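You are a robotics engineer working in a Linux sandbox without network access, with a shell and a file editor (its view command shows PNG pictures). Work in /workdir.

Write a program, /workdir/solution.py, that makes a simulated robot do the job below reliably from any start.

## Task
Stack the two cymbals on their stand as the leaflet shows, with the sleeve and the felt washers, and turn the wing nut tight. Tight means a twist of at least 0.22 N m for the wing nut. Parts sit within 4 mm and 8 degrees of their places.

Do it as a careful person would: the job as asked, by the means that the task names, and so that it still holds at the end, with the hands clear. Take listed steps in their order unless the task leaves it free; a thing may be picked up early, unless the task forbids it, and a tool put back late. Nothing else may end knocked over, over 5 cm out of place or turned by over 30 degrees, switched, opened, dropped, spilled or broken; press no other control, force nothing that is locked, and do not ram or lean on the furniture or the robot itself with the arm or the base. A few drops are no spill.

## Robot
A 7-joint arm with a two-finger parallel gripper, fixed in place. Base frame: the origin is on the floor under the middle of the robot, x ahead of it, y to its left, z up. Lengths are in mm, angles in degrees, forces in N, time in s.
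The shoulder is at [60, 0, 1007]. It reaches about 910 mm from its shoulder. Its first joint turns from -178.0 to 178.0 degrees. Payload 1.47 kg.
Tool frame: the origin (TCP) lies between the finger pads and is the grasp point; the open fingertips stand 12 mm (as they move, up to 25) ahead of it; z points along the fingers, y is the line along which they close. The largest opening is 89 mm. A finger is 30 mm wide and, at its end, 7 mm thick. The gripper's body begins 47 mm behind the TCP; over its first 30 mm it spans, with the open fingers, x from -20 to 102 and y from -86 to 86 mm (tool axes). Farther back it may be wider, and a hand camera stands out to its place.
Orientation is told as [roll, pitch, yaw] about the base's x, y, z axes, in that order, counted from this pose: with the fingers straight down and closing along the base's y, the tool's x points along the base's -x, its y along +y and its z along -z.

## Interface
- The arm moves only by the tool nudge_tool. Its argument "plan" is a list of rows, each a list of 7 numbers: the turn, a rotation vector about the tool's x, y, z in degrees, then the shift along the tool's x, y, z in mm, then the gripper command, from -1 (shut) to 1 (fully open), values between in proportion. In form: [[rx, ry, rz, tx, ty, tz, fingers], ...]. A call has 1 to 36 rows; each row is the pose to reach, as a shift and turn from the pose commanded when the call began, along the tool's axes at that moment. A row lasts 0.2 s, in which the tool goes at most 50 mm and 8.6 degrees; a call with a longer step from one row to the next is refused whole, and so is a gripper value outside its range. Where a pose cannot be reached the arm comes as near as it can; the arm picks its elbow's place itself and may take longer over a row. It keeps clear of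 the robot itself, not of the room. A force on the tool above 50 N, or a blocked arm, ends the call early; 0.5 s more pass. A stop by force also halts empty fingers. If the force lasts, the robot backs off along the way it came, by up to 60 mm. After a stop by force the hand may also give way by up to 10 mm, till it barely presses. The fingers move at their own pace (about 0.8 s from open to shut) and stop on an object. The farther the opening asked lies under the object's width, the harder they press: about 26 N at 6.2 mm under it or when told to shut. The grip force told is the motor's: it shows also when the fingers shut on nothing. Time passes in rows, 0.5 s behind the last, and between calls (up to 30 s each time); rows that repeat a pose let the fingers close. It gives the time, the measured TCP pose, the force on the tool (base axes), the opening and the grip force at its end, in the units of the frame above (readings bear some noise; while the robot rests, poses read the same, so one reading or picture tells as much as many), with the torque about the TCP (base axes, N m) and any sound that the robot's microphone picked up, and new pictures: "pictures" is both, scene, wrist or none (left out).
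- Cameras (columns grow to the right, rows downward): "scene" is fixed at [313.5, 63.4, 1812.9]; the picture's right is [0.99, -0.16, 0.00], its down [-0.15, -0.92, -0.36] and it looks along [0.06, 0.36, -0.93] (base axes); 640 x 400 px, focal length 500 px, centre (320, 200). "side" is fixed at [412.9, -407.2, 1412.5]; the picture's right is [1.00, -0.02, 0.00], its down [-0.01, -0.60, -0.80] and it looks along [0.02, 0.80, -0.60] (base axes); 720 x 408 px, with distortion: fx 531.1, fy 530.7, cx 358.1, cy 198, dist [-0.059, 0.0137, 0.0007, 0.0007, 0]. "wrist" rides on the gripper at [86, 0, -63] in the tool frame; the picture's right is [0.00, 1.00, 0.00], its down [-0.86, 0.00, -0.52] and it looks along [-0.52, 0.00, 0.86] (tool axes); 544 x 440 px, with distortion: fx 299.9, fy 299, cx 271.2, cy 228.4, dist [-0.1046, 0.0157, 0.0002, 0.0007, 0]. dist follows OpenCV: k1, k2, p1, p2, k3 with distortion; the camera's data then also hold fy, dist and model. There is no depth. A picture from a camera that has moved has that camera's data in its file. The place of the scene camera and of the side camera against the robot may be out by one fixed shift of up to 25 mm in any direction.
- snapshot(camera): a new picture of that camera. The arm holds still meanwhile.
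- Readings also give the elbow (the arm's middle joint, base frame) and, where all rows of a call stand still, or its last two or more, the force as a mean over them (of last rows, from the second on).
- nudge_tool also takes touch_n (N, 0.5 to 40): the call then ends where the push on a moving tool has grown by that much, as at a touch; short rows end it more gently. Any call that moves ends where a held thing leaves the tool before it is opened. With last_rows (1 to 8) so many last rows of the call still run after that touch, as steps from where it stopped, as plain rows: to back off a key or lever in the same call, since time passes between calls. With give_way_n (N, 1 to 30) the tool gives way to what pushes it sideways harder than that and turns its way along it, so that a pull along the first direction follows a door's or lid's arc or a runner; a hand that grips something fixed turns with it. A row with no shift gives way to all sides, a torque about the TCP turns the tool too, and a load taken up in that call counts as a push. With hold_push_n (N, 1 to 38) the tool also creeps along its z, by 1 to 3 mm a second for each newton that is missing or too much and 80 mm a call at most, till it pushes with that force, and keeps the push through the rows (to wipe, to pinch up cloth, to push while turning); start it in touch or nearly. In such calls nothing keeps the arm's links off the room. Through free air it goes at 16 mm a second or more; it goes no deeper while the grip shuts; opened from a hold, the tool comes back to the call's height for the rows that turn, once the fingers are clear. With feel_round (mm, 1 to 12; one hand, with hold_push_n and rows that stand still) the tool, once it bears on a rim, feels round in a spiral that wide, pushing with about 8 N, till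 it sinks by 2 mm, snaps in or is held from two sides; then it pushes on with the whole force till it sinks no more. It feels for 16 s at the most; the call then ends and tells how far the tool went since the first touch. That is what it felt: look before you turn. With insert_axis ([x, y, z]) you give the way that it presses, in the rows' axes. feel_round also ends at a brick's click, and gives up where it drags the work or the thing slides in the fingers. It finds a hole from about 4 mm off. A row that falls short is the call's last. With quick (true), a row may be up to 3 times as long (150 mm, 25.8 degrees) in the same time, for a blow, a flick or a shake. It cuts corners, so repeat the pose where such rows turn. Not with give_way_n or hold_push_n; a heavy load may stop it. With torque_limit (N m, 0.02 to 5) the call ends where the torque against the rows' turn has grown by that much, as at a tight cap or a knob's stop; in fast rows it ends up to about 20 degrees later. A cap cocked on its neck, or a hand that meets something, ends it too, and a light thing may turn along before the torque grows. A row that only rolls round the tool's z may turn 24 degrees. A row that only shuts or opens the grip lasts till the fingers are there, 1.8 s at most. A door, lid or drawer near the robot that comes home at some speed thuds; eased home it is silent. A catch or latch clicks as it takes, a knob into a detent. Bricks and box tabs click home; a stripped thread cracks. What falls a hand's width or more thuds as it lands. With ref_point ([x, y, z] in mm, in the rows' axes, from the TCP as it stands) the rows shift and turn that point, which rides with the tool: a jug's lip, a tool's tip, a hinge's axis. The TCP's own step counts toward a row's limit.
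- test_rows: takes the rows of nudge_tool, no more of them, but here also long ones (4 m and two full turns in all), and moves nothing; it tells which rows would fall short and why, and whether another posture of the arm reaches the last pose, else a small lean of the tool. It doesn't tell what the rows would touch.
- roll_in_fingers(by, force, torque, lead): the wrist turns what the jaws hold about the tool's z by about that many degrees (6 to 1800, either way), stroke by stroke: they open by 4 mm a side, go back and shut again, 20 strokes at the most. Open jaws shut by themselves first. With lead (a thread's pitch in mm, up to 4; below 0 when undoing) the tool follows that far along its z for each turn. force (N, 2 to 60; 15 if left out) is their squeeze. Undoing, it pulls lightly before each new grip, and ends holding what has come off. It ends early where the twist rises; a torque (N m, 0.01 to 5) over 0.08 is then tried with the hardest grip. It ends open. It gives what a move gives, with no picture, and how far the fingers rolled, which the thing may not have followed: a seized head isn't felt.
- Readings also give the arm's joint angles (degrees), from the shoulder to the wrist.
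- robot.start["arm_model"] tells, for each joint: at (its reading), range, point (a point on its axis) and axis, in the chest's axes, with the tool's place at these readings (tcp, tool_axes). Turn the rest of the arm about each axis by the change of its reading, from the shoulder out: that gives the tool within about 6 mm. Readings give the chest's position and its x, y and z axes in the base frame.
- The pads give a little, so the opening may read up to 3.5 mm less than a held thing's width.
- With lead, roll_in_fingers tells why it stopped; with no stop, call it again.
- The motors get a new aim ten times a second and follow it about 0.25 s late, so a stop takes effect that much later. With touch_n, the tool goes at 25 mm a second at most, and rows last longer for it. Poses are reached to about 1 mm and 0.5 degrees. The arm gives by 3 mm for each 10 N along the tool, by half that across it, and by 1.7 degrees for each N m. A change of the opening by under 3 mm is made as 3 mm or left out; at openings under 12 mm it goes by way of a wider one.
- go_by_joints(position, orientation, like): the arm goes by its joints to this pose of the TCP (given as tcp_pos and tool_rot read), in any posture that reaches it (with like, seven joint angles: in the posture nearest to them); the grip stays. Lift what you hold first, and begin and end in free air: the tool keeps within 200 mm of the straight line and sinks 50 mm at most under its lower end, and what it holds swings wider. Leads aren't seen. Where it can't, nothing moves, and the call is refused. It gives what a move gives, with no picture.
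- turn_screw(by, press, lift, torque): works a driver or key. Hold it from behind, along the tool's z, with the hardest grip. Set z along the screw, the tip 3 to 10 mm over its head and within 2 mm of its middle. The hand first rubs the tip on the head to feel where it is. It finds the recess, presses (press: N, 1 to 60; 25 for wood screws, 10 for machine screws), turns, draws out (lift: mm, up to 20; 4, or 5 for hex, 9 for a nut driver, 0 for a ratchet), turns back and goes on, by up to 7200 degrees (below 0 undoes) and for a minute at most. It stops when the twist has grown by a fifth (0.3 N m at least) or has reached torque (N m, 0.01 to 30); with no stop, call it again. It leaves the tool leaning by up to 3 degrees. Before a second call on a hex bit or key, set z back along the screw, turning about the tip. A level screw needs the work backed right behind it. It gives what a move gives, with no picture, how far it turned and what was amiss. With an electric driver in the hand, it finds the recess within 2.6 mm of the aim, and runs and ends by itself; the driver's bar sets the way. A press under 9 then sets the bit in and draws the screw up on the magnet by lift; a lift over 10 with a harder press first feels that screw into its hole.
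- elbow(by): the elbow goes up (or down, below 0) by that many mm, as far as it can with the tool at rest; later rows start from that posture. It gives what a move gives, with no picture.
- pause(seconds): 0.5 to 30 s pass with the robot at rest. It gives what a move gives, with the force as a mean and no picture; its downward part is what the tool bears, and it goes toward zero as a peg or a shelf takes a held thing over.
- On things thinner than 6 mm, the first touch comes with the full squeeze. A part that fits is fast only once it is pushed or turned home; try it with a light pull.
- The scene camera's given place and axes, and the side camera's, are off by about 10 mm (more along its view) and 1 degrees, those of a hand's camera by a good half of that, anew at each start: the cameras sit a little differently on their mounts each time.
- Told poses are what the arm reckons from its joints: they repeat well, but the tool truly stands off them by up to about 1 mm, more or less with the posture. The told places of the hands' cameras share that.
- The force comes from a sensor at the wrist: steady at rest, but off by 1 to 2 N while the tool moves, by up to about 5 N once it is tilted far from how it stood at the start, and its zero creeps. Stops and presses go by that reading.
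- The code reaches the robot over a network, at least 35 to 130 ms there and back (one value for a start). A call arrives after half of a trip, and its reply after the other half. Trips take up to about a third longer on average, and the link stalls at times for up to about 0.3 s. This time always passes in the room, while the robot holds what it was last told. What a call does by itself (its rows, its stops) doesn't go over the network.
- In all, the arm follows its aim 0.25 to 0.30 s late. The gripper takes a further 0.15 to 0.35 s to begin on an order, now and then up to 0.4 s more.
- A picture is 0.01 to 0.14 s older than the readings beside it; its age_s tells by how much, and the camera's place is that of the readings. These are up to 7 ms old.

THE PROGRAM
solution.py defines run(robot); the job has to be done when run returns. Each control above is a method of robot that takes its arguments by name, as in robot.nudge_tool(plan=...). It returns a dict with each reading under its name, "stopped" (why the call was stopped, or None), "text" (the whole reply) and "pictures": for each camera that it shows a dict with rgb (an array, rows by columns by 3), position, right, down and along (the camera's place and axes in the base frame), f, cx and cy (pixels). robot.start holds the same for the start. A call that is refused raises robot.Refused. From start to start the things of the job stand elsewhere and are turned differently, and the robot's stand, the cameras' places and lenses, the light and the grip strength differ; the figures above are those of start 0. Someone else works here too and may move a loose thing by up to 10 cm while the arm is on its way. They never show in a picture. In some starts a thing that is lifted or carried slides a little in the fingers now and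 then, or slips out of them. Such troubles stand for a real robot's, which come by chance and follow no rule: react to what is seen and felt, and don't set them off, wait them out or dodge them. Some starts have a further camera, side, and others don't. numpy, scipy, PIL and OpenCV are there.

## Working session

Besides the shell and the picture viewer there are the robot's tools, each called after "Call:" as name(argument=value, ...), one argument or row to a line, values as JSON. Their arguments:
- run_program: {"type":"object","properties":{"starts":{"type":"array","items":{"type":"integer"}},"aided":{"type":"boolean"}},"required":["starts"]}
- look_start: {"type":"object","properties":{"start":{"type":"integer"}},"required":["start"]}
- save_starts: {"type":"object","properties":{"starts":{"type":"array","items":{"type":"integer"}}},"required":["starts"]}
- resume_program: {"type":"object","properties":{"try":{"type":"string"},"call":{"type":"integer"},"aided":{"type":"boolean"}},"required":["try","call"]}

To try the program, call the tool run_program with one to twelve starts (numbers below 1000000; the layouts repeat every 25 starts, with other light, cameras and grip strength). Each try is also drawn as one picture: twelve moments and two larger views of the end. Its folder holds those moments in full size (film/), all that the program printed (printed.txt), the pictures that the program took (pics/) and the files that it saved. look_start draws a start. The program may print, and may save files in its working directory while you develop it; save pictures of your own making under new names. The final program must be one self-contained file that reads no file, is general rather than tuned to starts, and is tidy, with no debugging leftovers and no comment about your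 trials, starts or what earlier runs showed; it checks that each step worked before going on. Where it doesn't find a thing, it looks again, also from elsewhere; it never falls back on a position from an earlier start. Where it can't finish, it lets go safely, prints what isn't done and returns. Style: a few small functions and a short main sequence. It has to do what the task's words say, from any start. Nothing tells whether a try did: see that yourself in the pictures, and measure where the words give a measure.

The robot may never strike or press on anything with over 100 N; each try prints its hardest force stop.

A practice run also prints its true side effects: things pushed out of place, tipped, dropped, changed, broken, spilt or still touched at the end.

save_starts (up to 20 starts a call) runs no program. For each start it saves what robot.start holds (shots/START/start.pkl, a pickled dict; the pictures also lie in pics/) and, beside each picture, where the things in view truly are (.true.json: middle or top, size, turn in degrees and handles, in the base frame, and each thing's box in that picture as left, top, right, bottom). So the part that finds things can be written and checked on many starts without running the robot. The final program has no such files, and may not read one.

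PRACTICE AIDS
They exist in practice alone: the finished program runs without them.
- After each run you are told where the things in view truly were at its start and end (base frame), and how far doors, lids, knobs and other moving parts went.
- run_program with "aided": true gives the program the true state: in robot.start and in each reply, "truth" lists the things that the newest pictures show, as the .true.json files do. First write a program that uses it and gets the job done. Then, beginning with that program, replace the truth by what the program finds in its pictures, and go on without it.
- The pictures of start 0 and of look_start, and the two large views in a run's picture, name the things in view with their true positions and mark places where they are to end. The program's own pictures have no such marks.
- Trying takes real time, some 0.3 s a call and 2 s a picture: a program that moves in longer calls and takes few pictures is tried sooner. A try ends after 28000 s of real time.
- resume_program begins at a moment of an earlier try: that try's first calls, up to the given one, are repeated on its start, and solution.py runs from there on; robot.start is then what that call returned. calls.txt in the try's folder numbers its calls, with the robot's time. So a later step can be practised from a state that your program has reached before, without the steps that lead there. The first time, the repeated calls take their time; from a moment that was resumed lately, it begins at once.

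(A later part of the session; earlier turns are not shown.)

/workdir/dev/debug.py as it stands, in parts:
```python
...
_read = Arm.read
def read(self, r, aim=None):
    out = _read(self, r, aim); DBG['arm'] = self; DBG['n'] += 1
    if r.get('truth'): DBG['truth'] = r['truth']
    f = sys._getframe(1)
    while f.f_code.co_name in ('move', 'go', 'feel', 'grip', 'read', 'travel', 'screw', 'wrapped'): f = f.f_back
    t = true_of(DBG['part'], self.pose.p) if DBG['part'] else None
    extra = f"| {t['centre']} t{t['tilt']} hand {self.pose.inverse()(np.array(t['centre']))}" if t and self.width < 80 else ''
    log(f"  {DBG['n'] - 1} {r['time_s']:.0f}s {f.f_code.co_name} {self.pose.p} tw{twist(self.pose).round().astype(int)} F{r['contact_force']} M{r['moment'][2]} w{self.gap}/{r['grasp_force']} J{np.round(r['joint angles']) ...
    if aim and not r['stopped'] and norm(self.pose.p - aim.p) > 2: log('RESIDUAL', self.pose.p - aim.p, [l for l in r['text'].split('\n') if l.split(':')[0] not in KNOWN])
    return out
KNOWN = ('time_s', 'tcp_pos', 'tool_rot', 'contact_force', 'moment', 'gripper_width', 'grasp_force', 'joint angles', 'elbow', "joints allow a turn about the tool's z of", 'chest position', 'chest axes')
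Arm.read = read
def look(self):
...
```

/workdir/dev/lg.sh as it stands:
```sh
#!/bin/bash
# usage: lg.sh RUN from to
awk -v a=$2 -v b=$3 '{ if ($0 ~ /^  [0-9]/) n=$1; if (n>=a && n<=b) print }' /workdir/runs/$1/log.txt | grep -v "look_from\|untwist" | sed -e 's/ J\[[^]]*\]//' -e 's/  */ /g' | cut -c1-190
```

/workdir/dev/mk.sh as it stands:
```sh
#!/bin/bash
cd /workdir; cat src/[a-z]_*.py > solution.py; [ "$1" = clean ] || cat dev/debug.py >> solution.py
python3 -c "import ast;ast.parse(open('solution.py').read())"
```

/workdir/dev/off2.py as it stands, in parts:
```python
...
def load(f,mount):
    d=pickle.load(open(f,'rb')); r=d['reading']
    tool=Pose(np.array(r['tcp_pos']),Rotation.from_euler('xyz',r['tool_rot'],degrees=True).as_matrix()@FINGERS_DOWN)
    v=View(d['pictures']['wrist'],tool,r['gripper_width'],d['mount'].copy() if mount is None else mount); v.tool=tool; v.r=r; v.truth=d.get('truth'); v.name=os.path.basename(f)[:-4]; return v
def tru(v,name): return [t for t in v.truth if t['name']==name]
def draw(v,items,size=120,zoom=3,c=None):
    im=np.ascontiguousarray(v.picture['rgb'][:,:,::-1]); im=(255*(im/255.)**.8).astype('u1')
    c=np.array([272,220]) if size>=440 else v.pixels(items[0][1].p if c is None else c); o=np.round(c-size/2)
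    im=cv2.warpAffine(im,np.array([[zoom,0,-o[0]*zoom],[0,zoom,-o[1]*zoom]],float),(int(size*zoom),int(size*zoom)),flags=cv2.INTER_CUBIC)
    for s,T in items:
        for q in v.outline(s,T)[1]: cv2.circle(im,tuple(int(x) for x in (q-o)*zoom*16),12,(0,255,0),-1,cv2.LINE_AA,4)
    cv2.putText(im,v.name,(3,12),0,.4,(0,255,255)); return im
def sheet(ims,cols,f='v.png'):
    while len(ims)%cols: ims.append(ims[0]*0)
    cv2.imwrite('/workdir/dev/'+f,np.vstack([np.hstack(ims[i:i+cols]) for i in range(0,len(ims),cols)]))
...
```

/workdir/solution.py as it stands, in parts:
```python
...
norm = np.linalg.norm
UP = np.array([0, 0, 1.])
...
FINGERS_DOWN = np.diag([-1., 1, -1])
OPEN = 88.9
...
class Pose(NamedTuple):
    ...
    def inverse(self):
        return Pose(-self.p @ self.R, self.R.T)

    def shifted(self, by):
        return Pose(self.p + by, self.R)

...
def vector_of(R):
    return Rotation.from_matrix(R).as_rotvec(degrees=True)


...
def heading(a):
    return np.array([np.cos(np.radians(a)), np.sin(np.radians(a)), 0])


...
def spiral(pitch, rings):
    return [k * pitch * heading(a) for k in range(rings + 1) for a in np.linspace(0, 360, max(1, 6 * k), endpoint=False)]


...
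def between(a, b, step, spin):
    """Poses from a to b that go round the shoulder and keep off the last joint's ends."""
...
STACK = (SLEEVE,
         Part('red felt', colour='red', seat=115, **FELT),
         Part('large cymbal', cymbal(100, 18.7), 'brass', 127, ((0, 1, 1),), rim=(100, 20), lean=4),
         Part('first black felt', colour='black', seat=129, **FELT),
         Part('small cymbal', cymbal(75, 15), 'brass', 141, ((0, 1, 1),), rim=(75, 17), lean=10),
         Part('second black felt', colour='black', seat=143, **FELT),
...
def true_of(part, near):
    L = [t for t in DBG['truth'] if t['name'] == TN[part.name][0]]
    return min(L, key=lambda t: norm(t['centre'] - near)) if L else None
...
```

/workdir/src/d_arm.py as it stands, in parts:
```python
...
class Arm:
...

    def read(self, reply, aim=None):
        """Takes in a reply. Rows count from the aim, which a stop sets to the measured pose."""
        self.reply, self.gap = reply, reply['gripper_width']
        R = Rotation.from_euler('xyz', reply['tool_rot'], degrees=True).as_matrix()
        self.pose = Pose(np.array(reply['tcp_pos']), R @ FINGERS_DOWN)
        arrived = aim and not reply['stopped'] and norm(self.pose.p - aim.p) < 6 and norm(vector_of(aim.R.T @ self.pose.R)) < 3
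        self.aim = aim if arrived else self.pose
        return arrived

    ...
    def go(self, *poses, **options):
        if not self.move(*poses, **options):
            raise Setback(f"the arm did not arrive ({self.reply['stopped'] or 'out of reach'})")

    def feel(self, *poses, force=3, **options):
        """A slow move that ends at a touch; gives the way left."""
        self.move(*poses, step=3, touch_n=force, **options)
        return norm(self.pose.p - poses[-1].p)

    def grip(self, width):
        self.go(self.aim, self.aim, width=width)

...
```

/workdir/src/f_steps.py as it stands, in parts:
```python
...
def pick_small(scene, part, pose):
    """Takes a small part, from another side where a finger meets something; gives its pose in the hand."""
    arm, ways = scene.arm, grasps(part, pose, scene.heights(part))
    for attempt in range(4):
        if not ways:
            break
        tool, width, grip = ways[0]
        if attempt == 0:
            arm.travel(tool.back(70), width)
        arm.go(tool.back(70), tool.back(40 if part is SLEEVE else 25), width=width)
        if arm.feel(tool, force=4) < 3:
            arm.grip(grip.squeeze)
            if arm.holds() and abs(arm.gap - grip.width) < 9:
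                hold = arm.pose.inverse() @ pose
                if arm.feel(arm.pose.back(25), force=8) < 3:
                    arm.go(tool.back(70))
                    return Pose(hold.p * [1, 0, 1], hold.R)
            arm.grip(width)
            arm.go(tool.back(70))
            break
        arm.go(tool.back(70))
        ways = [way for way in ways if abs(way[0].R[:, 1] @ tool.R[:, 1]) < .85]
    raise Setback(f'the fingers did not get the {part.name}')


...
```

```bash
cd /workdir; cat > dev/c.sh <<'E'
#!/bin/bash
/workdir/dev/lg.sh $1 $2 $3 | sed -e 's/tw\[[^]]*\]//' -e 's/ M[-0-9.]*//' -e 's/^ \([0-9]*\) [0-9]*s \(...\)[a-z_]*/\1 \2/' -e 's/\.0\([],]\)/\1/g' -e 's/  */ /g' | cut -c1-${4:-125}; echo
E
chmod +x dev/c.sh; dev/c.sh 019_start107 304 330;  dev/c.sh 019_start119 68 76; dev/c.sh 019_start119 83 90; dev/c.sh 019_start119 246 256
```

```text
304 tap [481.2 361.6 914.3] F[0, -0.4, 0] w31.2/8.2 TOUCH | [481, 362, 895] t1 hand [ 0.2 -0.6 19.3]
305 tap [482.4 361.7 917.8] F[0.1, -0.2, 0.2] w31.2/8.3 | [482, 362, 898] t1 hand [-0.3 -0.6 19.8]
306 tap [482.6 361.8 914.5] F[0.1, -0.4, 0.3] w31.2/8.3 TOUCH | [483, 362, 895] t1 hand [ 0.3 0. 19.5]
307 tap [481.4 362.5 917.5] F[-0.1, -0.3, 0.1] w31.2/8.5 | [481, 363, 898] t1 hand [ 0.1 -0.8 19.5]
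308 tap [481.2 362.2 914.4] F[-0.2, -0.2, 0] w31.2/8.7 TOUCH | [481, 362, 895] t1 hand [-0.2 -0.1 19.4]
309 tap [483.1 362.1 917.4] F[0, -0.5, 0] w31.2/9.1 | [483, 362, 898] t1 hand [-0.3 -0.1 19.4]
310 tap [483.3 362.2 914.5] F[0.4, -0.5, 0.7] w31.2/8.7 TOUCH | [483, 363, 895] t1 hand [ 0.2 -0.9 19.5]
311 tap [481.9 362.8 916.9] F[0.2, -0.4, 0.3] w31.2/8.2 | [482, 363, 897] t1 hand [ 0.3 -0.3 19.9]
312 tap [482.3 362.8 914.3] F[-0.2, -0.5, 0.2] w31.2/8.7 TOUCH | [482, 363, 895] t1 hand [ 0. -0.5 19.3]
313 tap [481.2 363.1 917.7] F[-0.3, -0.2, -0.3] w31.2/8.5 | [481, 364, 898] t1 hand [ 0.5 -0.8 19.7]
314 tap [481. 363.4 914.4] F[-0.1, -0.4, -0.1] w31.2/9.0 TOUCH | [481, 364, 895] t1 hand [ 0.4 -0.5 19.4]
315 tap [481.1 362.2 917.8] F[0.1, -0.1, -0.4] w31.2/9.1 | [481, 362, 898] t0 hand [-0.3 -0. 19.8]
316 tap [481.5 362.3 914.3] F[-0.3, -0.7, 0.5] w31.2/8.8 TOUCH | [481, 363, 895] t1 hand [ 0. -1. 19.3]
317 tap [480.3 360.8 917.4] F[0.1, -0.2, -0.3] w31.2/9.1 | [480, 361, 898] t1 hand [-0.2 -0.4 19.4]
318 tap [480.6 361. 914.4] F[0, 0, 0.5] w31.2/8.7 TOUCH | [480, 361, 895] t1 hand [-0.6 -0.5 19.4]
319 tap [482.3 361.3 917.1] F[0.3, -0.5, 0.1] w31.2/7.8 | [482, 361, 897] t1 hand [-0.2 -0.1 20.1]
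320 tap [482.3 361.4 914.2] F[0, -0.4, 0.7] w31.2/8.6 TOUCH | [482, 361, 895] t1 hand [-0.3 -0.1 19.2]
321 tap [484. 362.3 918. ] F[-0.1, 0.1, -0.1] w31.2/8.9 | [484, 362, 899] t1 hand [-0.3 0.1 19. ]
322 tap [484.1 362.5 914. ] F[0, -0.3, 0.3] w31.2/9.0 TOUCH | [484, 363, 895] t0 hand [ 0.2 -0.5 19. ]
323 tap [482.9 362.5 917.6] F[0.3, -0.3, 0.3] w31.2/8.8 | [483, 363, 898] t0 hand [ 0.3 -0.4 19.6]
324 tap [483.4 362.6 914.1] F[0.3, -0.3, 1] w31.2/8.6 TOUCH | [483, 363, 895] t0 hand [-0.1 -0.7 19.1]
325 tap [482.3 363.7 917.7] F[-0.1, -0.3, 0] w31.2/7.7 | [482, 364, 898] t0 hand [-0.1 -0.5 19.7]
326 tap [482.6 363.5 914.1] F[-0.1, -0.4, 0.2] w31.2/8.5 TOUCH | [482, 364, 895] t1 hand [-0.2 -0.9 19.1]
327 tap [482.1 364.3 917.3] F[0.2, -0.9, 0.4] w31.2/8.2 | [482, 364, 898] t1 hand [-0.3 0.1 19.3]
328 tap [481.6 364. 914.1] F[0.1, -0.6, 0.3] w31.2/8.3 TOUCH | [482, 364, 895] t1 hand [ 0.3 0.2 19.1]
329 tap [481.3 363.7 917.9] F[0.8, -1.4, 0.2] w31.2/8.0 | [481, 364, 899] t1 hand [-0.1 -0.5 18.9]
330 tap [480.6 363.4 917.2] F[0.9, -0.7, 0.2] w31.2/8.7 | [480, 363, 898] t1 hand [-0.7 -0.2 19.2]

69 pic [334.3 448.5 838.6] F[0.6, 0.5, 0.5] w46.8/0.0 | [333, 447, 746] t0 hand [ 0.6 2. 92.6]
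RESIDUAL [0.4 0.9 3.5] []
70 pic [333. 448.3 793. ] F[0.6, 0.3, 0.5] w46.8/0.1 | [333, 447, 746] t0 hand [ 1.2 0.9 47. ]
RESIDUAL [-0.9 0.7 2.9] []
71 pic [332.4 447.9 767.4] F[0.5, 0.4, 0.4] w46.8/0.1 | [333, 447, 746] t0 hand [ 1.2 0.2 21.4]
RESIDUAL [-1.5 0.3 2.3] []
72 pic [332.4 447.9 767.7] F[0.4, 0.5, 0.7] w31.3/8.2 | [333, 446, 746] t0 hand [ 1.9 0.9 21.7]
RESIDUAL [-1.5 0.3 2.6] ['mean force: [0.25, 0.42, 0.58]']
73 pic [331.9 448.4 795.7] F[0.1, 0.9, 0.7] w31.3/8.6 | [332, 447, 774] t0 hand [ 1.3 0.9 21.7]
RESIDUAL [-0.6 0.6 3. ] []
74 pic [331.9 448.4 795.6] F[0.1, 0.7, 0.7] w46.8/0.1 | [332, 447, 746] t0 hand [ 1.7 0.8 49.6]
RESIDUAL [-0.6 0.6 2.9] ['mean force: [0.02, 0.79, 0.65]']
75 pic [333.1 447.8 837.2] F[0.1, 0.3, 0.6] w46.8/0.2 | [332, 447, 746] t0 hand [ 0.2 1.5 91.2]
RESIDUAL [-0.8 0.2 2.1] []
SETBACK in put_on the fingers did not get the red felt
76 run [332.9 447.3 880.6] F[0, 0.1, 0.7] w46.8/0.1 | [332, 447, 746] t0 hand [ 1.2 0.6 134.6]
RESIDUAL [-0.3 -0.3 3.4] []
== red felt

83 pic [332.2 448.8 839.1] F[0.4, 0, 0.6] w46.8/0.2 | [332, 447, 746] t0 hand [ 1.9 1.3 93.1]
RESIDUAL [-0.4 1. 3.6] []
84 pic [331.5 448.6 793.6] F[0.5, 0.1, 0.8] w46.8/0.0 | [332, 447, 746] t0 hand [ 1.9 0.6 47.6]
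RESIDUAL [-1.1 0.8 3.1] []
85 pic [332.3 448.6 769.2] F[0.4, -0.1, 0.8] w46.8/0.0 | [332, 447, 746] t0 hand [ 1.2 1.3 23.2]
RESIDUAL [-0.3 0.8 3.7] []
86 pic [332.2 448.2 838.6] F[0.7, 0, 0.8] w46.8/0.0 | [332, 447, 746] t0 hand [ 1.4 0.9 92.6]
RESIDUAL [-0.4 0.4 3.1] []
87 pic [330.9 418.3 786.9] F[0, -0.3, 0.9] w49.6/0.1 | [332, 447, 746] t0 hand [-13. -0.3 48.3]
RESIDUAL [-0. 0.2 2.8] []
88 pic [332.2 437.8 772. ] F[1, -1.7, 3] w49.6/0.1 | [332, 447, 746] t0 hand [-14.1 -0.6 23.7]
RESIDUAL [0.2 0.6 3.9] []
89 pic [327.8 384.4 815.6] F[-0.1, -0.5, 0.3] w49.6/0.0 | [332, 447, 746] t0 hand [-13.1 0.7 92.8]
RESIDUAL [-1.2 0.7 2.5] []
SETBACK in put_on the fingers did not get the red felt
90 run [325.6 353.6 844.6] F[0, -0.1, 0.6] w49.6/0.1 | [332, 447, 746] t0 hand [-15.6 1.9 135.1]
RESIDUAL [-0.5 -0.2 3.3] []
== red felt

246 pic [672.8 101.9 799.9] F[-0.1, -0.2, 0.5] w34.3/0.0 | [720, 147, 801] t0 hand [ -1.5 -36.8 53.9]
247 pic [667.3 97.1 823.4] F[-0.1, 0.7, -0.2] w14.5/0.8 | [719, 147, 806] t16 hand [-1.9 6.8 73.6]
248 pic [667.1 96.9 817.4] F[0.4, -0.1, 0.4] w2.4/25.1 | [719, 147, 806] t16 hand [-2. 0.7 73. ]
249 pic [667.1 96.9 817.5] F[0.4, -0.2, 0.5] w2.4/25.0 | [719, 147, 806] t16 hand [-2. 0.8 73. ]
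250 pic [666.8 95.9 842.6] F[0.1, 0.6, -1.2] w2.4/25.1 | [721, 148, 830] t16 hand [-1.8 1.3 76.2]
251 thr [454.6 237.8 933.4] F[-0.2, 0, -1.9] w2.4/25.3 | [463, 318, 929] t10 hand [-2.2 1.4 80.7]
follow False [464.7 311.3 739.7] score 0.55
in_hand prior [ 0. -5.4 73.4] seen [-0.6 -5. 68.9] turn [ 0.3 1.4 -0.8] score 0.67 prior err [ 1.1 -8.6 -0.3] tilt 10.1/10 se
253 thr [455. 237.4 918.8] F[-0.5, 0.3, -1.3] w2.4/24.3 | [463, 318, 915] t10 hand [-2.7 0.7 81. ]
254 tap [455.4 238. 906.1] F[-0.3, 0.2, -1.2] w2.4/25.3 | [464, 318, 902] t10 hand [-1.9 1. 80.5]
255 tap [455.5 238. 901.4] F[-0.5, -0.1, 0.3] w2.4/24.6 TOUCH | [464, 318, 898] t9 hand [-2. 0.9 80.5]
256 tap [457.3 238.4 906.1] F[-0.1, 0.6, -1.1] w2.4/24.7 | [466, 318, 902] t10 hand [-1.8 0.9 80.2]
```

```bash
cd /workdir; dev/c.sh 019_start119 52 60; dev/c.sh 019_start119 257 391 | grep -v RESID | grep TOUCH | awk 'NR%2==0' | cut -c1-110 | head -40;  dev/c.sh 019_start104 272 283; grep -n "recognise\|survey\|located" runs/019_start104/log.txt | tail -9 | cut -c1-200
```

```text
52 tap [464.9 309.8 952.1] F[0.4, 0.2, 0.5] w10.9/27.8 | [464, 311, 934] t1 hand [ 0.1 -1.3 18.1]
RESIDUAL [ 1.1 -0.5 1.8] []
53 tap [464.1 310.3 942.5] F[0.4, 0, 0.1] w10.9/28.1 | [464, 311, 924] t1 hand [ 0.5 -0.4 18.5]
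54 thr [463.8 310.1 886.9] F[0.4, -0.1, 0.6] w10.9/27.7 | [464, 311, 868] t1 hand [ 0.9 -0.4 18.9]
RESIDUAL [-0.3 -0.2 2.1] []
55 let [463.8 310.1 886.9] F[0.5, -0.1, 0.7] w26.9/0.1 | [463, 311, 867] t0 hand [ 0.1 -1. 19.9]
RESIDUAL [-0.3 -0.2 2.1] ['mean force: [0.47, -0.04, 0.64]']
56 let [464. 310.3 929.6] F[0.4, 0.5, 1] w26.9/0.0 | [463, 311, 867] t0 hand [-0.1 -0.2 62.6]
RESIDUAL [0.2 0.2 2.7] []
== sleeve

259 tap [457. 240.6 901.1] F[-0.3, -0.1, 0] w2.4/25.7 TOUCH | [465, 321, 898] t9 hand [-2.4 0.6 80.8]
263 tap [452.6 238.6 901.8] F[-0.1, 0.1, 0.1] w2.4/25.0 TOUCH | [461, 319, 898] t10 hand [-2. 1. 80.9]
267 tap [456.7 235.4 901.7] F[0.1, 0, -0.1] w2.4/25.4 TOUCH | [465, 316, 898] t10 hand [-2.1 0.7 81.1]
271 tap [457.9 238.2 901.4] F[0, 0.6, -0.6] w2.4/24.9 TOUCH | [466, 318, 898] t9 hand [-2.4 1. 80.2]
275 tap [453.7 241.2 901.2] F[-0.3, 0.5, 0.5] w2.4/25.6 TOUCH | [462, 322, 898] t10 hand [-2.2 0.1 81.3]
279 tap [453.4 236. 902.1] F[-0.5, 0.2, 0.2] w2.4/24.8 TOUCH | [461, 316, 898] t10 hand [-2.8 1.2 80.4]
283 tap [461. 238.1 901.1] F[0, 0.5, -0.1] w2.4/24.8 TOUCH | [469, 319, 898] t9 hand [-2.6 0.7 81.3]
287 tap [458.4 243.4 901.2] F[0.2, 0.5, -0.4] w2.4/25.3 TOUCH | [466, 324, 897] t10 hand [-3. 0.9 81. ]
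291 tap [452.9 243.7 900.6] F[0.1, 0, -0.3] w2.4/24.9 TOUCH | [460, 324, 897] t9 hand [-2.9 1.1 80.6]
295 tap [449.2 238.3 902.1] F[-0.4, 0.2, 0] w2.4/24.9 TOUCH | [457, 319, 898] t10 hand [-2.8 1. 81.1]
299 tap [452. 233.2 902.5] F[-0.2, 0.2, -0.2] w2.4/25.1 TOUCH | [460, 314, 899] t9 hand [-2.6 0.5 81.2]
303 tap [457.7 233.1 902.1] F[0.1, 0.7, 0] w2.4/24.7 TOUCH | [465, 314, 898] t10 hand [-3.2 1.1 81.3]
307 tap [464.5 238.2 901.9] F[0.3, -0.1, 0] w2.4/25.2 TOUCH | [472, 319, 898] t10 hand [-3.1 0.8 81.2]
311 tap [461.8 244.6 900.5] F[0, 0.5, -0.1] w2.4/24.9 TOUCH | [468, 325, 897] t10 hand [-4.2 0.7 80.6]
315 tap [456.7 246.9 900. ] F[-0.2, 0.1, -0.3] w2.4/25.3 TOUCH | [462, 328, 897] t9 hand [-5.3 0.4 81.2]
317 tap [456.9 246.8 899.3] F[-0.1, 0, 1.8] w2.4/24.7 TOUCH | [463, 328, 897] t9 hand [-4.3 0.3 81.3]
319 tap [457.8 246.6 897.9] F[-0.1, 0, 2.1] w2.4/25.2 TOUCH | [463, 328, 897] t8 hand [-4.9 -0.2 81.4]
321 tap [458.6 247. 897.7] F[-0.4, -0.1, 2.6] w2.4/25.0 TOUCH | [464, 328, 897] t7 hand [-5.2 -0. 81. ]
326 tap [459. 246.3 894. ] F[-1.1, -1.3, 8] w3.6/26.1 TOUCH | [464, 328, 898] t3 hand [-5. -5.8 81.6]
334 tap [459.1 246.4 891.9] F[-1, -2.1, 7.5] w4.1/25.6 TOUCH | [464, 328, 899] t1 hand [-5.6 -7.6 81.5]
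338 tap [459.1 245.8 891.7] F[-0.8, -2.1, 7.7] w4.4/26.2 TOUCH | [464, 328, 899] t0 hand [ -5.7 -10.3 81.8]
272 pic [678.9 -11.3 846.2] F[-1.1, 0.5, 0.2] w29.5/0.2 | [679, -12, 761] t0 hand [ 0.8 -0.2 85.2]
273 pic [679.7 -12.3 803.1] F[-0.7, 0.3, 0.1] w29.5/0.2 | [679, -12, 761] t0 hand [-0.4 0.5 42.1]
274 pic [679. -12.5 775.9] F[-0.8, 0.6, 0.7] w29.5/0.1 | [679, -12, 761] t0 hand [-0.4 -0.2 14.9]
275 pic [679.9 -11.8 776.1] F[-0.9, 0.9, 0.3] w20.9/25.7 | [679, -12, 761] t0 hand [-0.1 0.9 15.1]
276 pic [679.5 -12.3 800.7] F[-0.4, 0.5, -0.5] w20.9/26.5 | [679, -13, 785] t0 hand [ 0.5 0.7 15.7]
277 pic [678.5 -11.9 845.6] F[-0.8, 0.5, -0.2] w20.9/26.0 | [678, -13, 830] t0 hand [ 0.9 0.8 15.6]
RESIDUAL [-1.1 -0.2 -1.7] []
278 thr [ 636.2 112.1 1009.5] F[-1.1, 0.8, 0.4] w0.0/21.8 stopped in row 17: the held thing left the tool; the commanded pose
SETBACK in put_on the arm did not arrive (stopped in row 17: the held thing left the tool; the commanded pose is now the meas
279 run [ 635.9 112.2 1049.7] F[-0.8, 0.4, 0.2] w0.0/21.9 | [641, 95, 752] t0 hand [ -2.2 18.7 297.6]
== wing nut

314:survey wing nu[642.  95. 740.]
318:recognise 0.48 [641.5  96.1 741. ] tilt 1.9
319:located wing nut [641.6  95.8 740.9] err [0.6 0.8 0.4] tilt 0.0/0
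336:recognise 0.48 [514.5  69.6 740.9] tilt 2.1
337:located wing nut [514.8  69.5 740.7] err [0.8 0.5 0.2] tilt 0.0/0
357:recognise 0.62 [553.2 239.8 902.7] tilt 0.7
358:located wing nut [553.4 239.8 902.7] err [0.4 0.8 1.2] tilt 0.0/0
417:recognise 0.61 [553.6 239.9 894.1] tilt 0.7
418:located wing nut [553.6 239.8 894.1] err [0.6 0.8 0.6] tilt 0.0/0
```

```bash
cd /workdir; python3 - <<'E'
s=open('src/d_arm.py').read()
a=s.index('    def read'); b=s.index('    def go(')
s=s[:a]+'''    def read(self, reply):
        self.reply, self.gap = reply, reply['gripper_width']
        R = Rotation.from_euler('xyz', reply['tool_rot'], degrees=True).as_matrix()
        self.pose = Pose(np.array(reply['tcp_pos']), R @ FINGERS_DOWN)

    def move(self, *poses, width=None, step=45, spin=8.3, **options):
        """Goes through the poses, with one opening or one for each; tells whether it arrived."""
        way = []
        widths = np.broadcast_to(self.width if width is None else width, len(poses))
        for a, b, w in zip((self.pose, *poses), poses, widths):
            way += [(pose, min(w, OPEN)) for pose in between(a, b, step, spin)]
        self.width = way[-1][1]
        for rows in (way[i:i + 36] for i in range(0, len(way), 36)):
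            steps = [(self.pose.inverse() @ pose, w) for pose, w in rows]
            self.read(self.robot.nudge_tool(plan=[[*vector_of(t.R), *t.p, 2 * w / OPEN - 1] for t, w in steps], **options))
            if self.reply['stopped'] or norm(self.pose.p - rows[-1][0].p) > 8:
                return False
        return norm(vector_of(self.pose.R.T @ poses[-1].R)) < 4

'''+s[b:]
s=s.replace("self.aim","self.pose")
open('src/d_arm.py','w').write(s)
s=open('src/f_steps.py').read().replace("arm.aim","arm.pose"); open('src/f_steps.py','w').write(s)
s=open('dev/debug.py').read()
s=s.replace("def read(self, r, aim=None):\n    out = _read(self, r, aim);","def read(self, r):\n    _read(self, r);")
a=s.index("    if aim and not r['stopped']"); b=s.index("Arm.read = read")
s=s[:a]+s[b:]
open('dev/debug.py','w').write(s)
E
dev/mk.sh; cat >> solution.py <<'E'
def run(robot):
    arm = Arm(robot); arm.width = 29; DBG['part'] = STACK[5]
    R = arm.pose.R; F = lambda: np.array(arm.reply['contact_force'])
    at = lambda xy, z: Pose(np.r_[xy[:2], z], R)
    c = np.array([482., 362.2, 0]); Z = 914.7
    for w in (26, 22, 18):
        arm.grip(w); print('squeeze', w, arm.gap, arm.reply['grasp_force'])
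    arm.go(at(c, 945)); arm.feel(at(c, Z + 2))
    def unfold():
        for _ in range(3):
            f = F() * [1, 1, 0]
            arm.move(arm.pose.shifted(f * .15), arm.pose.shifted(f * .15))
            if arm.feel(at(arm.pose.p, Z - 5), force=4) < 1.5: return True
        return False
    rng = np.random.default_rng(1)
    for mode in ('feel', 'hold', 'plain'):
        for i in range(5):
            e = heading(rng.uniform(0, 360)) * 1.3
            arm.move(at(arm.pose.p, Z + 3)); arm.move(at(c + e, Z + 3), at(c + e, Z + 3))
            arm.feel(at(c + e, Z - 5), force=2.5); z0 = arm.pose.p[2]; t0 = arm.reply['time_s']
            sp = [arm.pose.shifted(2. * np.sqrt(k) * heading(900 * np.sqrt(k)) - UP * .7 * (mode == 'plain')) for k in np.linspace(0, 1, 36)]
            if mode == 'feel': arm.move(arm.pose, arm.pose, hold_push_n=3, feel_round=2.5)
            elif mode == 'hold': arm.move(*sp, hold_push_n=2.5)
            else: arm.move(*sp, touch_n=5)
            print(mode, f"z0 {z0:.1f} -> {arm.pose.p - c} F{F()} {arm.reply['time_s'] - t0:.0f}s", (arm.reply['stopped'] or '')[:60], end=' ')
            ok = unfold(); print(ok, arm.pose.p - c)
            if ok and i == 0:
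                p = arm.pose
                for a in (0, 90, 180, 270):
                    out = []
                    for d in (.5, 1, 1.5, 2):
                        arm.move(p.shifted(d * heading(a)), p.shifted(d * heading(a))); out.append(f'{(arm.pose.p - p.p) @ heading(a):.1f}:{F() @ heading(a):.1f}')
                    print('   ', a, *out)
                arm.move(p, p)
E
```

```text
(no output)
```

Call:
resume_program(
  try="019_start107",
  call=291,
  aided=true,
)

```text
start 107: the program ran to its end; ended at 758 s after 155 calls; force stops 0; side effects: cy felt2 is still touched; picture: runs/020_start107/film.png
truly, at the start (base frame, mm): cymbal stand middle [482.0, 362.0, 823.0], turned -32.0 degrees; cymbal sleeve middle [620.0, 52.0, 771.0], turned -177.0 degrees; red felt washer middle [179.0, 478.0, 755.0], turned -105.0 degrees; large cymbal middle [322.0, 606.0, 800.0], turned -43.0 degrees; black felt washer middle [190.0, 704.0, 746.0], turned -42.0 degrees; small cymbal middle [756.0, 180.0, 801.0], turned -41.0 degrees; black felt washer middle [122.0, 639.0, 746.0], turned 170.0 degrees; wing nut middle [564.0, 99.0, 761.0], turned 144.0 degrees
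truly, at the end (base frame, mm): cymbal stand middle [482.0, 362.0, 823.0], turned -32.0 degrees; cymbal sleeve middle [482.0, 362.0, 867.0], turned -123.0 degrees; red felt washer middle [483.0, 363.0, 861.0], turned -126.0 degrees; large cymbal middle [483.0, 362.0, 858.0], turned -55.0 degrees; black felt washer middle [482.0, 363.0, 875.0], turned -82.0 degrees; small cymbal middle [482.0, 363.0, 873.0], turned -2.0 degrees; black felt washer middle [483.0, 362.0, 895.0], turned 130.0 degrees; wing nut middle [564.0, 99.0, 761.0], turned 144.0 degrees; felt board middle [292.0, 573.0, 779.0], turned -43.0 degrees; cymbal leaflet middle [736.0, 603.0, 873.0], turned -37.0 degrees; cymbal board middle [720.0, 139.0, 779.0], turned -41.0 degrees
squeeze 26 30.0 12.4
squeeze 22 27.9 24.8
squeeze 18 27.9 25.3
feel z0 914.9 -> [ -0.8  -2.5 915.1] F[-1.7  0.6  1.1] 5s stopped in row 2: it sank and bears again, or is held from t False [ -0.5  -1.9 915.1]
feel z0 914.9 -> [ -1.1  -1.5 915.2] F[ 0.9 -0.6  0.8] 8s stopped in row 2: it sank and bears again, or is held from t False [ -0.9  -0.6 915.3]
feel z0 915.0 -> [  0.2  -1.9 914.9] F[-1.1  0.1  0.9] 6s stopped in row 2: it sank and bears again, or is held from t False [  1.2  -1.3 915. ]
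feel z0 915.0 -> [ -0.8  -1.  915.2] F[ 1.1 -0.7  1.6] 7s stopped in row 2: it sank and bears again, or is held from t False [ -0.1  -1.1 914.9]
feel z0 914.9 -> [  0.2  -0.3 915.3] F[-1.3 -0.7  1.1] 5s stopped in row 2: it sank and bears again, or is held from t False [  1.1  -0.3 914.9]
hold z0 915.1 -> [ -1.2   0.4 915.1] F[ 3.6 -0.6  2.6] 8s  False [ -1.3   0.1 915.1]
hold z0 914.9 -> [ -0.4  -0.1 915.1] F[ 2.8 -0.3  2.2] 8s  False [ -0.8  -0.7 915.1]
hold z0 915.1 -> [ -1.2   0.7 915.1] F[ 3.2 -2.   2.9] 8s  False [ -1.4   0.1 914.7]
hold z0 914.9 -> [ -1.6   0.3 914.8] F[ 2.9 -0.9  2.9] 8s  False [ -1.9  -0.2 915. ]
hold z0 914.8 -> [ -0.8   1.  914.6] F[0.5 0.4 2.4] 8s  False [ -0.6   1.  914.6]
plain z0 914.8 -> [ -0.6  -2.1 915. ] F[0.1 1.4 0.8] 5s stopped in row 21: the force on the tool changed by as much  False [ -0.3  -2.1 915. ]
plain z0 915.0 -> [ -2.   -0.4 914.8] F[2.5 0.  2.6] 8s  False [ -2.1  -0.7 914.8]
plain z0 914.7 -> [ -1.    0.4 914.7] F[ 0.1 -0.8  1. ] 5s stopped in row 22: the force on the tool changed by as much  False [  0.5   0.2 914.6]
plain z0 914.8 -> [ -1.   -2.3 914.7] F[-0.3  0.9  1.2] 5s stopped in row 21: the force on the tool changed by as much  False [  0.   -2.1 914.7]
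plain z0 914.7 -> [ -0.1  -0.3 914.5] F[ 0.  -0.1  1.4] 5s stopped in row 23: the force on the tool changed by as much  False [  1.   -0.6 914.7]
```

```bash
cd /workdir; dev/mk.sh; cat >> solution.py <<'E'
def run(robot):
    arm = Arm(robot); arm.width = 29; DBG['part'] = STACK[5]
    R = arm.pose.R; F = lambda: np.array(arm.reply['contact_force'])
    at = lambda xy, z: Pose(np.r_[xy[:2], z], R)
    c = np.array([481.8, 361.8, 0]); Z = 914.7
    arm.go(at(c, 945)); arm.feel(at(c, Z + 2))
    rng = np.random.default_rng(1)
    for w in (29, 33, 36):
        arm.move(at(c, Z + 2.5), at(c, Z + 2.5)); arm.grip(w); arm.grip(w); print('squeeze', w, arm.gap, arm.reply['grasp_force'])
        p = at(c, Z + 2.5)
        for k, d in (('+x', R[:, 0]), ('-x', -R[:, 0]), ('+y', R[:, 1]), ('-y', -R[:, 1])):
            out = []
            for s in (1, 1.5, 2, 2.5, 3, 3.5, 4):
                arm.move(p.shifted(s * d), p.shifted(s * d)); out.append(f'{(arm.pose.p - p.p) @ d:.1f}:{F() @ d:.1f}')
                if F() @ d < -1.2: break
            print('   ', k, *out); arm.move(p, p)
        out = []
        for e in spiral(1, 1):
            arm.move(at(arm.pose.p, Z + 2.5)); arm.move(at(c + e, Z + 2.5), at(c + e, Z + 2.5))
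            arm.feel(at(c + e, Z - 4), force=2); t = true_of(STACK[5], arm.pose.p)['centre']; out.append(f'{arm.pose.p[2] - Z:.1f}/{t[2] - 895:.0f}')
        print('  taps', *out)
E
```

```text
(no output)
```

Call:
resume_program(
  try="019_start107",
  call=291,
  aided=true,
)

```text
start 107: the program ran to its end; ended at 640 s after 128 calls; force stops 0; side effects: cy felt2 is still touched; picture: runs/021_start107/film.png
truly, at the start (base frame, mm): cymbal stand middle [482.0, 362.0, 823.0], turned -32.0 degrees; cymbal sleeve middle [620.0, 52.0, 771.0], turned -177.0 degrees; red felt washer middle [179.0, 478.0, 755.0], turned -105.0 degrees; large cymbal middle [322.0, 606.0, 800.0], turned -43.0 degrees; black felt washer middle [190.0, 704.0, 746.0], turned -42.0 degrees; small cymbal middle [756.0, 180.0, 801.0], turned -41.0 degrees; black felt washer middle [122.0, 639.0, 746.0], turned 170.0 degrees; wing nut middle [564.0, 99.0, 761.0], turned 144.0 degrees
truly, at the end (base frame, mm): cymbal stand middle [482.0, 362.0, 823.0], turned -32.0 degrees; cymbal sleeve middle [482.0, 362.0, 867.0], turned -123.0 degrees; large cymbal middle [483.0, 362.0, 858.0], turned -55.0 degrees; small cymbal middle [483.0, 362.0, 873.0], turned -1.0 degrees; black felt washer middle [482.0, 361.0, 889.0], turned 130.0 degrees; wing nut middle [564.0, 99.0, 761.0], turned 144.0 degrees; felt board middle [292.0, 573.0, 779.0], turned -43.0 degrees; cymbal leaflet middle [736.0, 603.0, 873.0], turned -37.0 degrees; cymbal board middle [720.0, 139.0, 779.0], turned -41.0 degrees
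squeeze 29 31.2 8.2
    +x 1.1:-0.2 1.9:-0.2 1.8:-0.2 2.4:0.1 2.9:-0.2 2.9:-0.1 3.7:-3.5
    -x 1.8:0.1 1.3:0.1 2.7:0.2 2.1:0.1 2.5:-0.0 3.2:-1.0 3.2:-3.9
    +y 1.0:0.4 1.8:0.4 2.1:0.2 2.1:-0.1 2.3:-1.5
    -y 1.1:-0.3 1.4:-0.2 2.0:-0.8 2.0:-1.1 2.1:-2.6
  taps -0.1/0 0.1/0 0.0/0 0.1/0 -0.1/0 -0.5/0 0.0/0
squeeze 33 33.6 4.2
    +x 0.4:-0.3 1.8:-1.1 1.5:-1.2
    -x 1.6:-1.2 1.3:-0.0 1.8:-0.6 2.1:-2.8
    +y 0.5:-0.3 1.3:-1.4
    -y 0.7:-1.3
  taps 2.0/-6 2.0/-6 2.0/-6 1.8/-6 1.7/-6 1.5/-6 1.6/-6
squeeze 36 35.9 0.2
    +x 1.5:-1.6
    -x 1.3:-1.3
    +y 1.0:-0.4 1.2:-0.3 1.4:-0.7 1.0:-1.8
    -y -1.0:-0.5 -0.1:-2.6
  taps 3.2/-7 3.4/-7 3.4/-7 3.4/-7 3.0/-7 3.5/-6 3.3/-6
```

```bash
cd /workdir; cat > dev/t9.py <<'E'
exec(open('/workdir/dev/off2.py').read())
P={p.name:p for p in STACK}
ims=[]
for f in sorted(glob.glob('runs/019_start1*/*thread_on*')):
    d=pickle.load(open(f,'rb')); e=d['extra']; part=P[e['part']]
    if not part.rim: continue
    v=load(f,None); hold=Pose(*e['hold']); T=v.tool@hold
    t=tru(v,part.name)[0]; T=T.shifted(np.array(t['centre'])-T(UP*(-9 if part.rim[0]>80 else -7.5)))
    v.name=f[9:18]+part.name[:5]
    im=draw(v,[(part.shape,T)],300,2.6,c=T(np.zeros(3))+v.tool.R[:,0]*25)
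    ims.append(im[:,270:560])
sheet(ims[:6],6)
E
python3 dev/t9.py
```

```text
(no output)
```

View /workdir/dev/v.png

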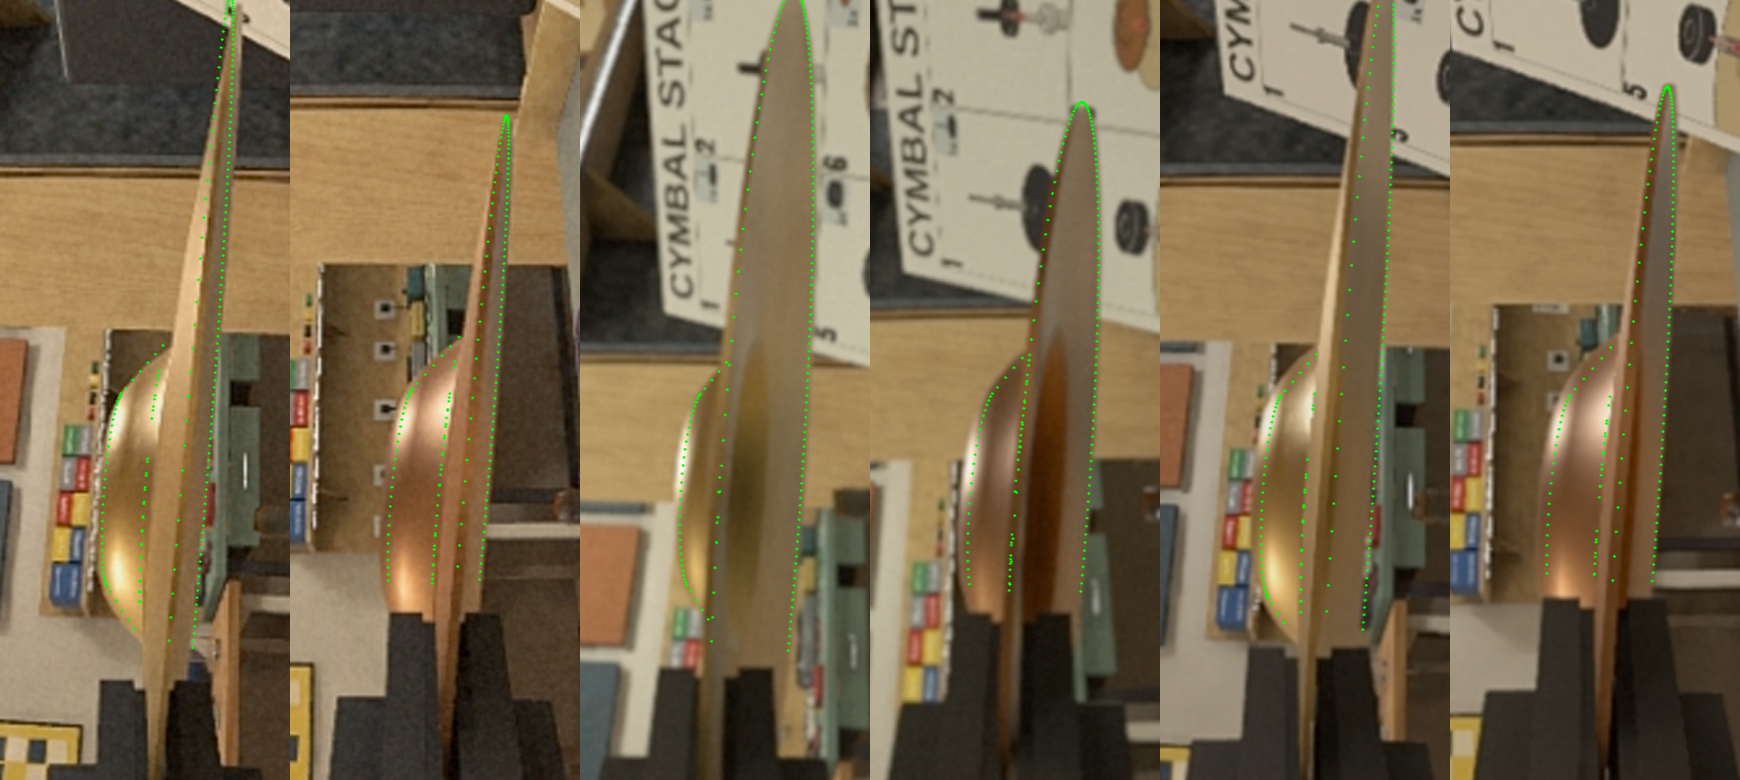

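```bash
cd /workdir; dev/c.sh 019_start119 296 304 | grep -v RESID; dev/c.sh 019_start100 139 158 | grep -v RESID | grep -v "^1[34][02468]"| cut -c1-120; dev/c.sh 019_start100 219 248 | grep -v RESID | cut -c1-120
```

```text
296 tap [449.8 234.6 906.1] F[-0.2, 0.3, -1.2] w2.4/25.1 | [457, 315, 902] t10 hand [-3.3 1. 80.8]
297 tap [450.1 234.7 902.1] F[-0.2, 0.3, -0.7] w2.4/25.0 TOUCH | [457, 315, 899] t9 hand [-3.6 0.6 80.6]
298 tap [452. 233.1 906. ] F[-0.3, 0.3, -1.6] w2.4/25.0 | [460, 314, 902] t10 hand [-2.6 0.9 81.3]
299 tap [452. 233.2 902.5] F[-0.2, 0.2, -0.2] w2.4/25.1 TOUCH | [460, 314, 899] t9 hand [-2.6 0.5 81.2]
300 tap [455.5 232.7 906.4] F[-0.4, 0.4, -1.7] w2.4/24.8 | [463, 313, 902] t10 hand [-3. 1.3 80.7]
301 tap [455.3 232.7 901.4] F[-0.6, 0.6, 0.4] w2.4/24.8 TOUCH | [463, 313, 898] t9 hand [-2.7 0.9 80.7]
302 tap [457.9 233.1 906.7] F[-0.4, 0.7, -1.3] w2.4/25.0 | [465, 314, 902] t10 hand [-3.4 1.4 81.3]
303 tap [457.7 233.1 902.1] F[0.1, 0.7, 0] w2.4/24.7 TOUCH | [465, 314, 898] t10 hand [-3.2 1.1 81.3]
304 tap [460.2 234.8 905.9] F[-0.5, 0.1, -1.4] w2.4/24.5 | [468, 315, 902] t10 hand [-2.6 0.7 80.6]

139 tap [521.7 318.1 898.4] F[-1.4, 1.1, -3.9] w2.3/25.2 | [532, 416, 901] t5 hand [ 4.8 3.4 98.3]
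141 tap [519.9 319.2 898.2] F[-1.4, 1.2, -4.2] w2.3/24.7 | [531, 417, 902] t4 hand [ 4.9 2.9 98.3]
143 tap [517.6 316. 897.9] F[-1.6, 1.5, -4.4] w2.3/25.1 | [529, 414, 901] t4 hand [ 5.2 3.6 98.5]
145 tap [517.6 316.1 880. ] F[-1.5, 1.1, -4.2] w2.3/24.3 | [529, 414, 884] t4 hand [ 5.2 2.7 98.5]
147 tap [518.7 315.6 879.5] F[-1.5, 1.1, -4.2] w2.3/24.4 | [529, 413, 883] t4 hand [ 4.8 2.6 97.9]
149 tap [517.6 316.7 880. ] F[-2.2, 0.7, -4] w2.3/24.6 | [529, 414, 883] t4 hand [ 5.3 3.3 97.8]
150 tap [518. 316.7 875.2] F[-1.9, 0.8, -2.7] w2.3/24.7 TOUCH | [529, 414, 880] t3 hand [ 4.9 2.2 97.9]
151 tap [516.8 316.6 880.3] F[-1.7, 1.3, -4] w2.3/25.4 | [528, 414, 883] t5 hand [ 5.1 3.4 97.9]
152 tap [517. 316.8 875.2] F[-1.7, 1.3, -2.4] w2.3/24.6 TOUCH | [528, 414, 879] t4 hand [ 4.9 3. 97.7]
153 tap [517.1 316.5 880.6] F[-1.6, 1.2, -4.2] w2.3/24.6 | [527, 414, 883] t5 hand [ 4.6 3.6 97.9]
154 tap [517.5 316.7 875.8] F[-1.7, 0.9, -3] w2.3/24.6 TOUCH | [528, 414, 880] t4 hand [ 5.4 2.5 97.8]
155 tap [517.1 314.7 879.3] F[-1.5, 1.3, -4.1] w2.3/24.8 | [528, 412, 883] t4 hand [ 4.9 2.4 97.8]
156 tap [517.1 314.6 870.6] F[-1.6, 1.3, -4] w2.3/24.7 | [528, 412, 873] t4 hand [ 4.9 3.8 97.8]
157 thr [516.4 313.6 854.6] F[-1.3, 2, -1.9] w2.3/24.4 | [527, 411, 859] t3 hand [ 4.6 2.6 97.9]
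158 let [516.7 313.5 853.8] F[-1.6, 1.2, -2.4] w14.1/0.0 | [528, 412, 858] t0 hand [ 5.3 1.9 99.1]

219 thr [522.9 340.5 919.9] F[-1.2, 1.2, -3.6] w2.3/25.2 | [529, 414, 916] t10 hand [ 1.5 1.3 73.8]
220 tap [522.5 340.6 907.7] F[-1.3, 1.2, -3.8] w2.3/24.9 | [528, 414, 904] t10 hand [ 0.9 1. 73.7]
221 tap [522.8 340.6 897.6] F[-1.2, 1.2, -3.6] w2.3/24.9 | [529, 414, 894] t10 hand [ 1.6 1. 73.7]
222 tap [522.8 341. 889.6] F[-1.2, 1.3, -3.8] w2.3/24.7 | [528, 414, 886] t10 hand [ 0.6 1. 73.3]
223 tap [522.8 340.7 884.8] F[-1.2, 1.5, -3.1] w2.3/24.8 TOUCH | [528, 414, 881] t10 hand [ 0.6 1.2 73.6]
224 tap [523.7 340.1 888.9] F[-1.2, 1.3, -3.9] w2.3/24.2 | [529, 413, 885] t10 hand [ 0.7 1.3 73.2]
225 tap [523.6 340.4 884.8] F[-1.6, 1.2, -2.4] w2.3/25.0 TOUCH | [529, 413, 881] t9 hand [ 0.8 1.4 72.9]
226 tap [522.8 340.8 889.4] F[-1.6, 0.3, -4.1] w2.3/24.4 | [528, 414, 886] t10 hand [ 0.6 0.7 73.5]
227 tap [522.7 341.1 884.5] F[-1.4, 1.3, -2.3] w2.3/25.0 TOUCH | [528, 414, 881] t10 hand [ 0.7 1.1 73.2]
228 tap [522.7 340.7 889.2] F[-1.3, 1.1, -3.7] w2.3/25.1 | [528, 414, 885] t10 hand [ 1.3 1.4 73.6]
229 tap [522.3 340.6 888.1] F[-1.3, 0.9, -3.8] w2.3/25.3 TOUCH | [527, 414, 884] t10 hand [ 0.7 1.3 73.6]
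230 tap [521.9 340.8 888.4] F[-0.9, -0.9, -4.1] w2.3/24.3 | [528, 414, 885] t10 hand [ 1.4 0.8 73.5]
231 tap [521.5 340.7 889.1] F[-1.7, 0.4, -3.7] w2.3/24.9 | [527, 414, 885] t10 hand [ 0.9 1.7 73.6]
232 tap [522.1 340.6 884.1] F[-1.7, 1.2, -2.4] w2.3/25.0 TOUCH | [528, 413, 881] t10 hand [ 1.3 0.8 72.7]
233 tap [523.4 339.1 889. ] F[-1.2, 1.4, -3.9] w2.3/25.0 | [529, 412, 885] t10 hand [ 1.5 1.2 73.2]
234 tap [523.2 339.4 884.8] F[-1.7, 1, -2.2] w2.3/25.1 TOUCH | [528, 412, 881] t10 hand [ 0.9 1.3 72.8]
235 tap [522.4 339.4 888.2] F[-1.5, 1.3, -3.8] w2.3/25.1 | [528, 412, 884] t10 hand [ 0.9 1.7 72.9]
236 tap [522.7 339.7 884.7] F[-1.5, 0.9, -2.4] w2.3/24.6 TOUCH | [528, 413, 881] t10 hand [ 0.6 1.3 73.6]
237 tap [524.1 340.4 888.7] F[-1.2, 1.1, -3.8] w2.3/24.8 | [529, 413, 884] t10 hand [ 0.8 1.8 72.9]
238 tap [524.1 340.4 885.7] F[-1.2, 1.1, -2.5] w2.3/25.5 TOUCH | [529, 413, 881] t10 hand [ 0.7 1.9 72.9]
239 tap [522.7 340.2 888.5] F[-1.1, 1, -3.9] w2.3/24.0 | [528, 413, 884] t10 hand [ 1.2 1.6 73.1]
240 tap [522.7 340.6 884.5] F[-1.6, 0.9, -2.4] w2.3/23.8 TOUCH | [528, 414, 881] t10 hand [ 0.6 1.1 73.7]
241 tap [522.8 340.3 889.2] F[-1, 1.4, -3.5] w2.3/24.9 | [528, 413, 885] t10 hand [ 1. 1.4 73. ]
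242 tap [522.6 340.7 888.1] F[-1.4, 0.8, -3.6] w2.3/24.9 TOUCH | [528, 414, 884] t10 hand [ 1.2 1.3 73.6]
243 tap [521.3 340.7 889.2] F[-1.5, 1, -3.6] w2.3/25.3 | [527, 414, 885] t10 hand [ 1.5 1.8 73.6]
244 tap [521.9 340.5 884.4] F[-1, 1.3, -2.4] w2.3/24.7 TOUCH | [527, 414, 881] t10 hand [ 0.9 1. 73.7]
245 tap [521.7 339.4 889. ] F[-1.5, 1.2, -3.8] w2.3/24.7 | [527, 412, 885] t10 hand [ 1.1 1.5 72.9]
246 tap [521.7 339.5 879.9] F[-1.4, 1, -2.5] w2.3/24.8 | [527, 412, 876] t10 hand [ 1.1 1.7 72.8]
247 thr [521.5 339.5 878.3] F[-1.3, 1.2, -1] w2.3/25.2 | [527, 413, 876] t9 hand [ 1.3 0.4 73.7]
248 let [521.4 339.1 877.8] F[-1.2, -0.2, -1.9] w14.1/0.1 | [527, 413, 875] t4 hand [ 0.7 0.1 74.2]
```

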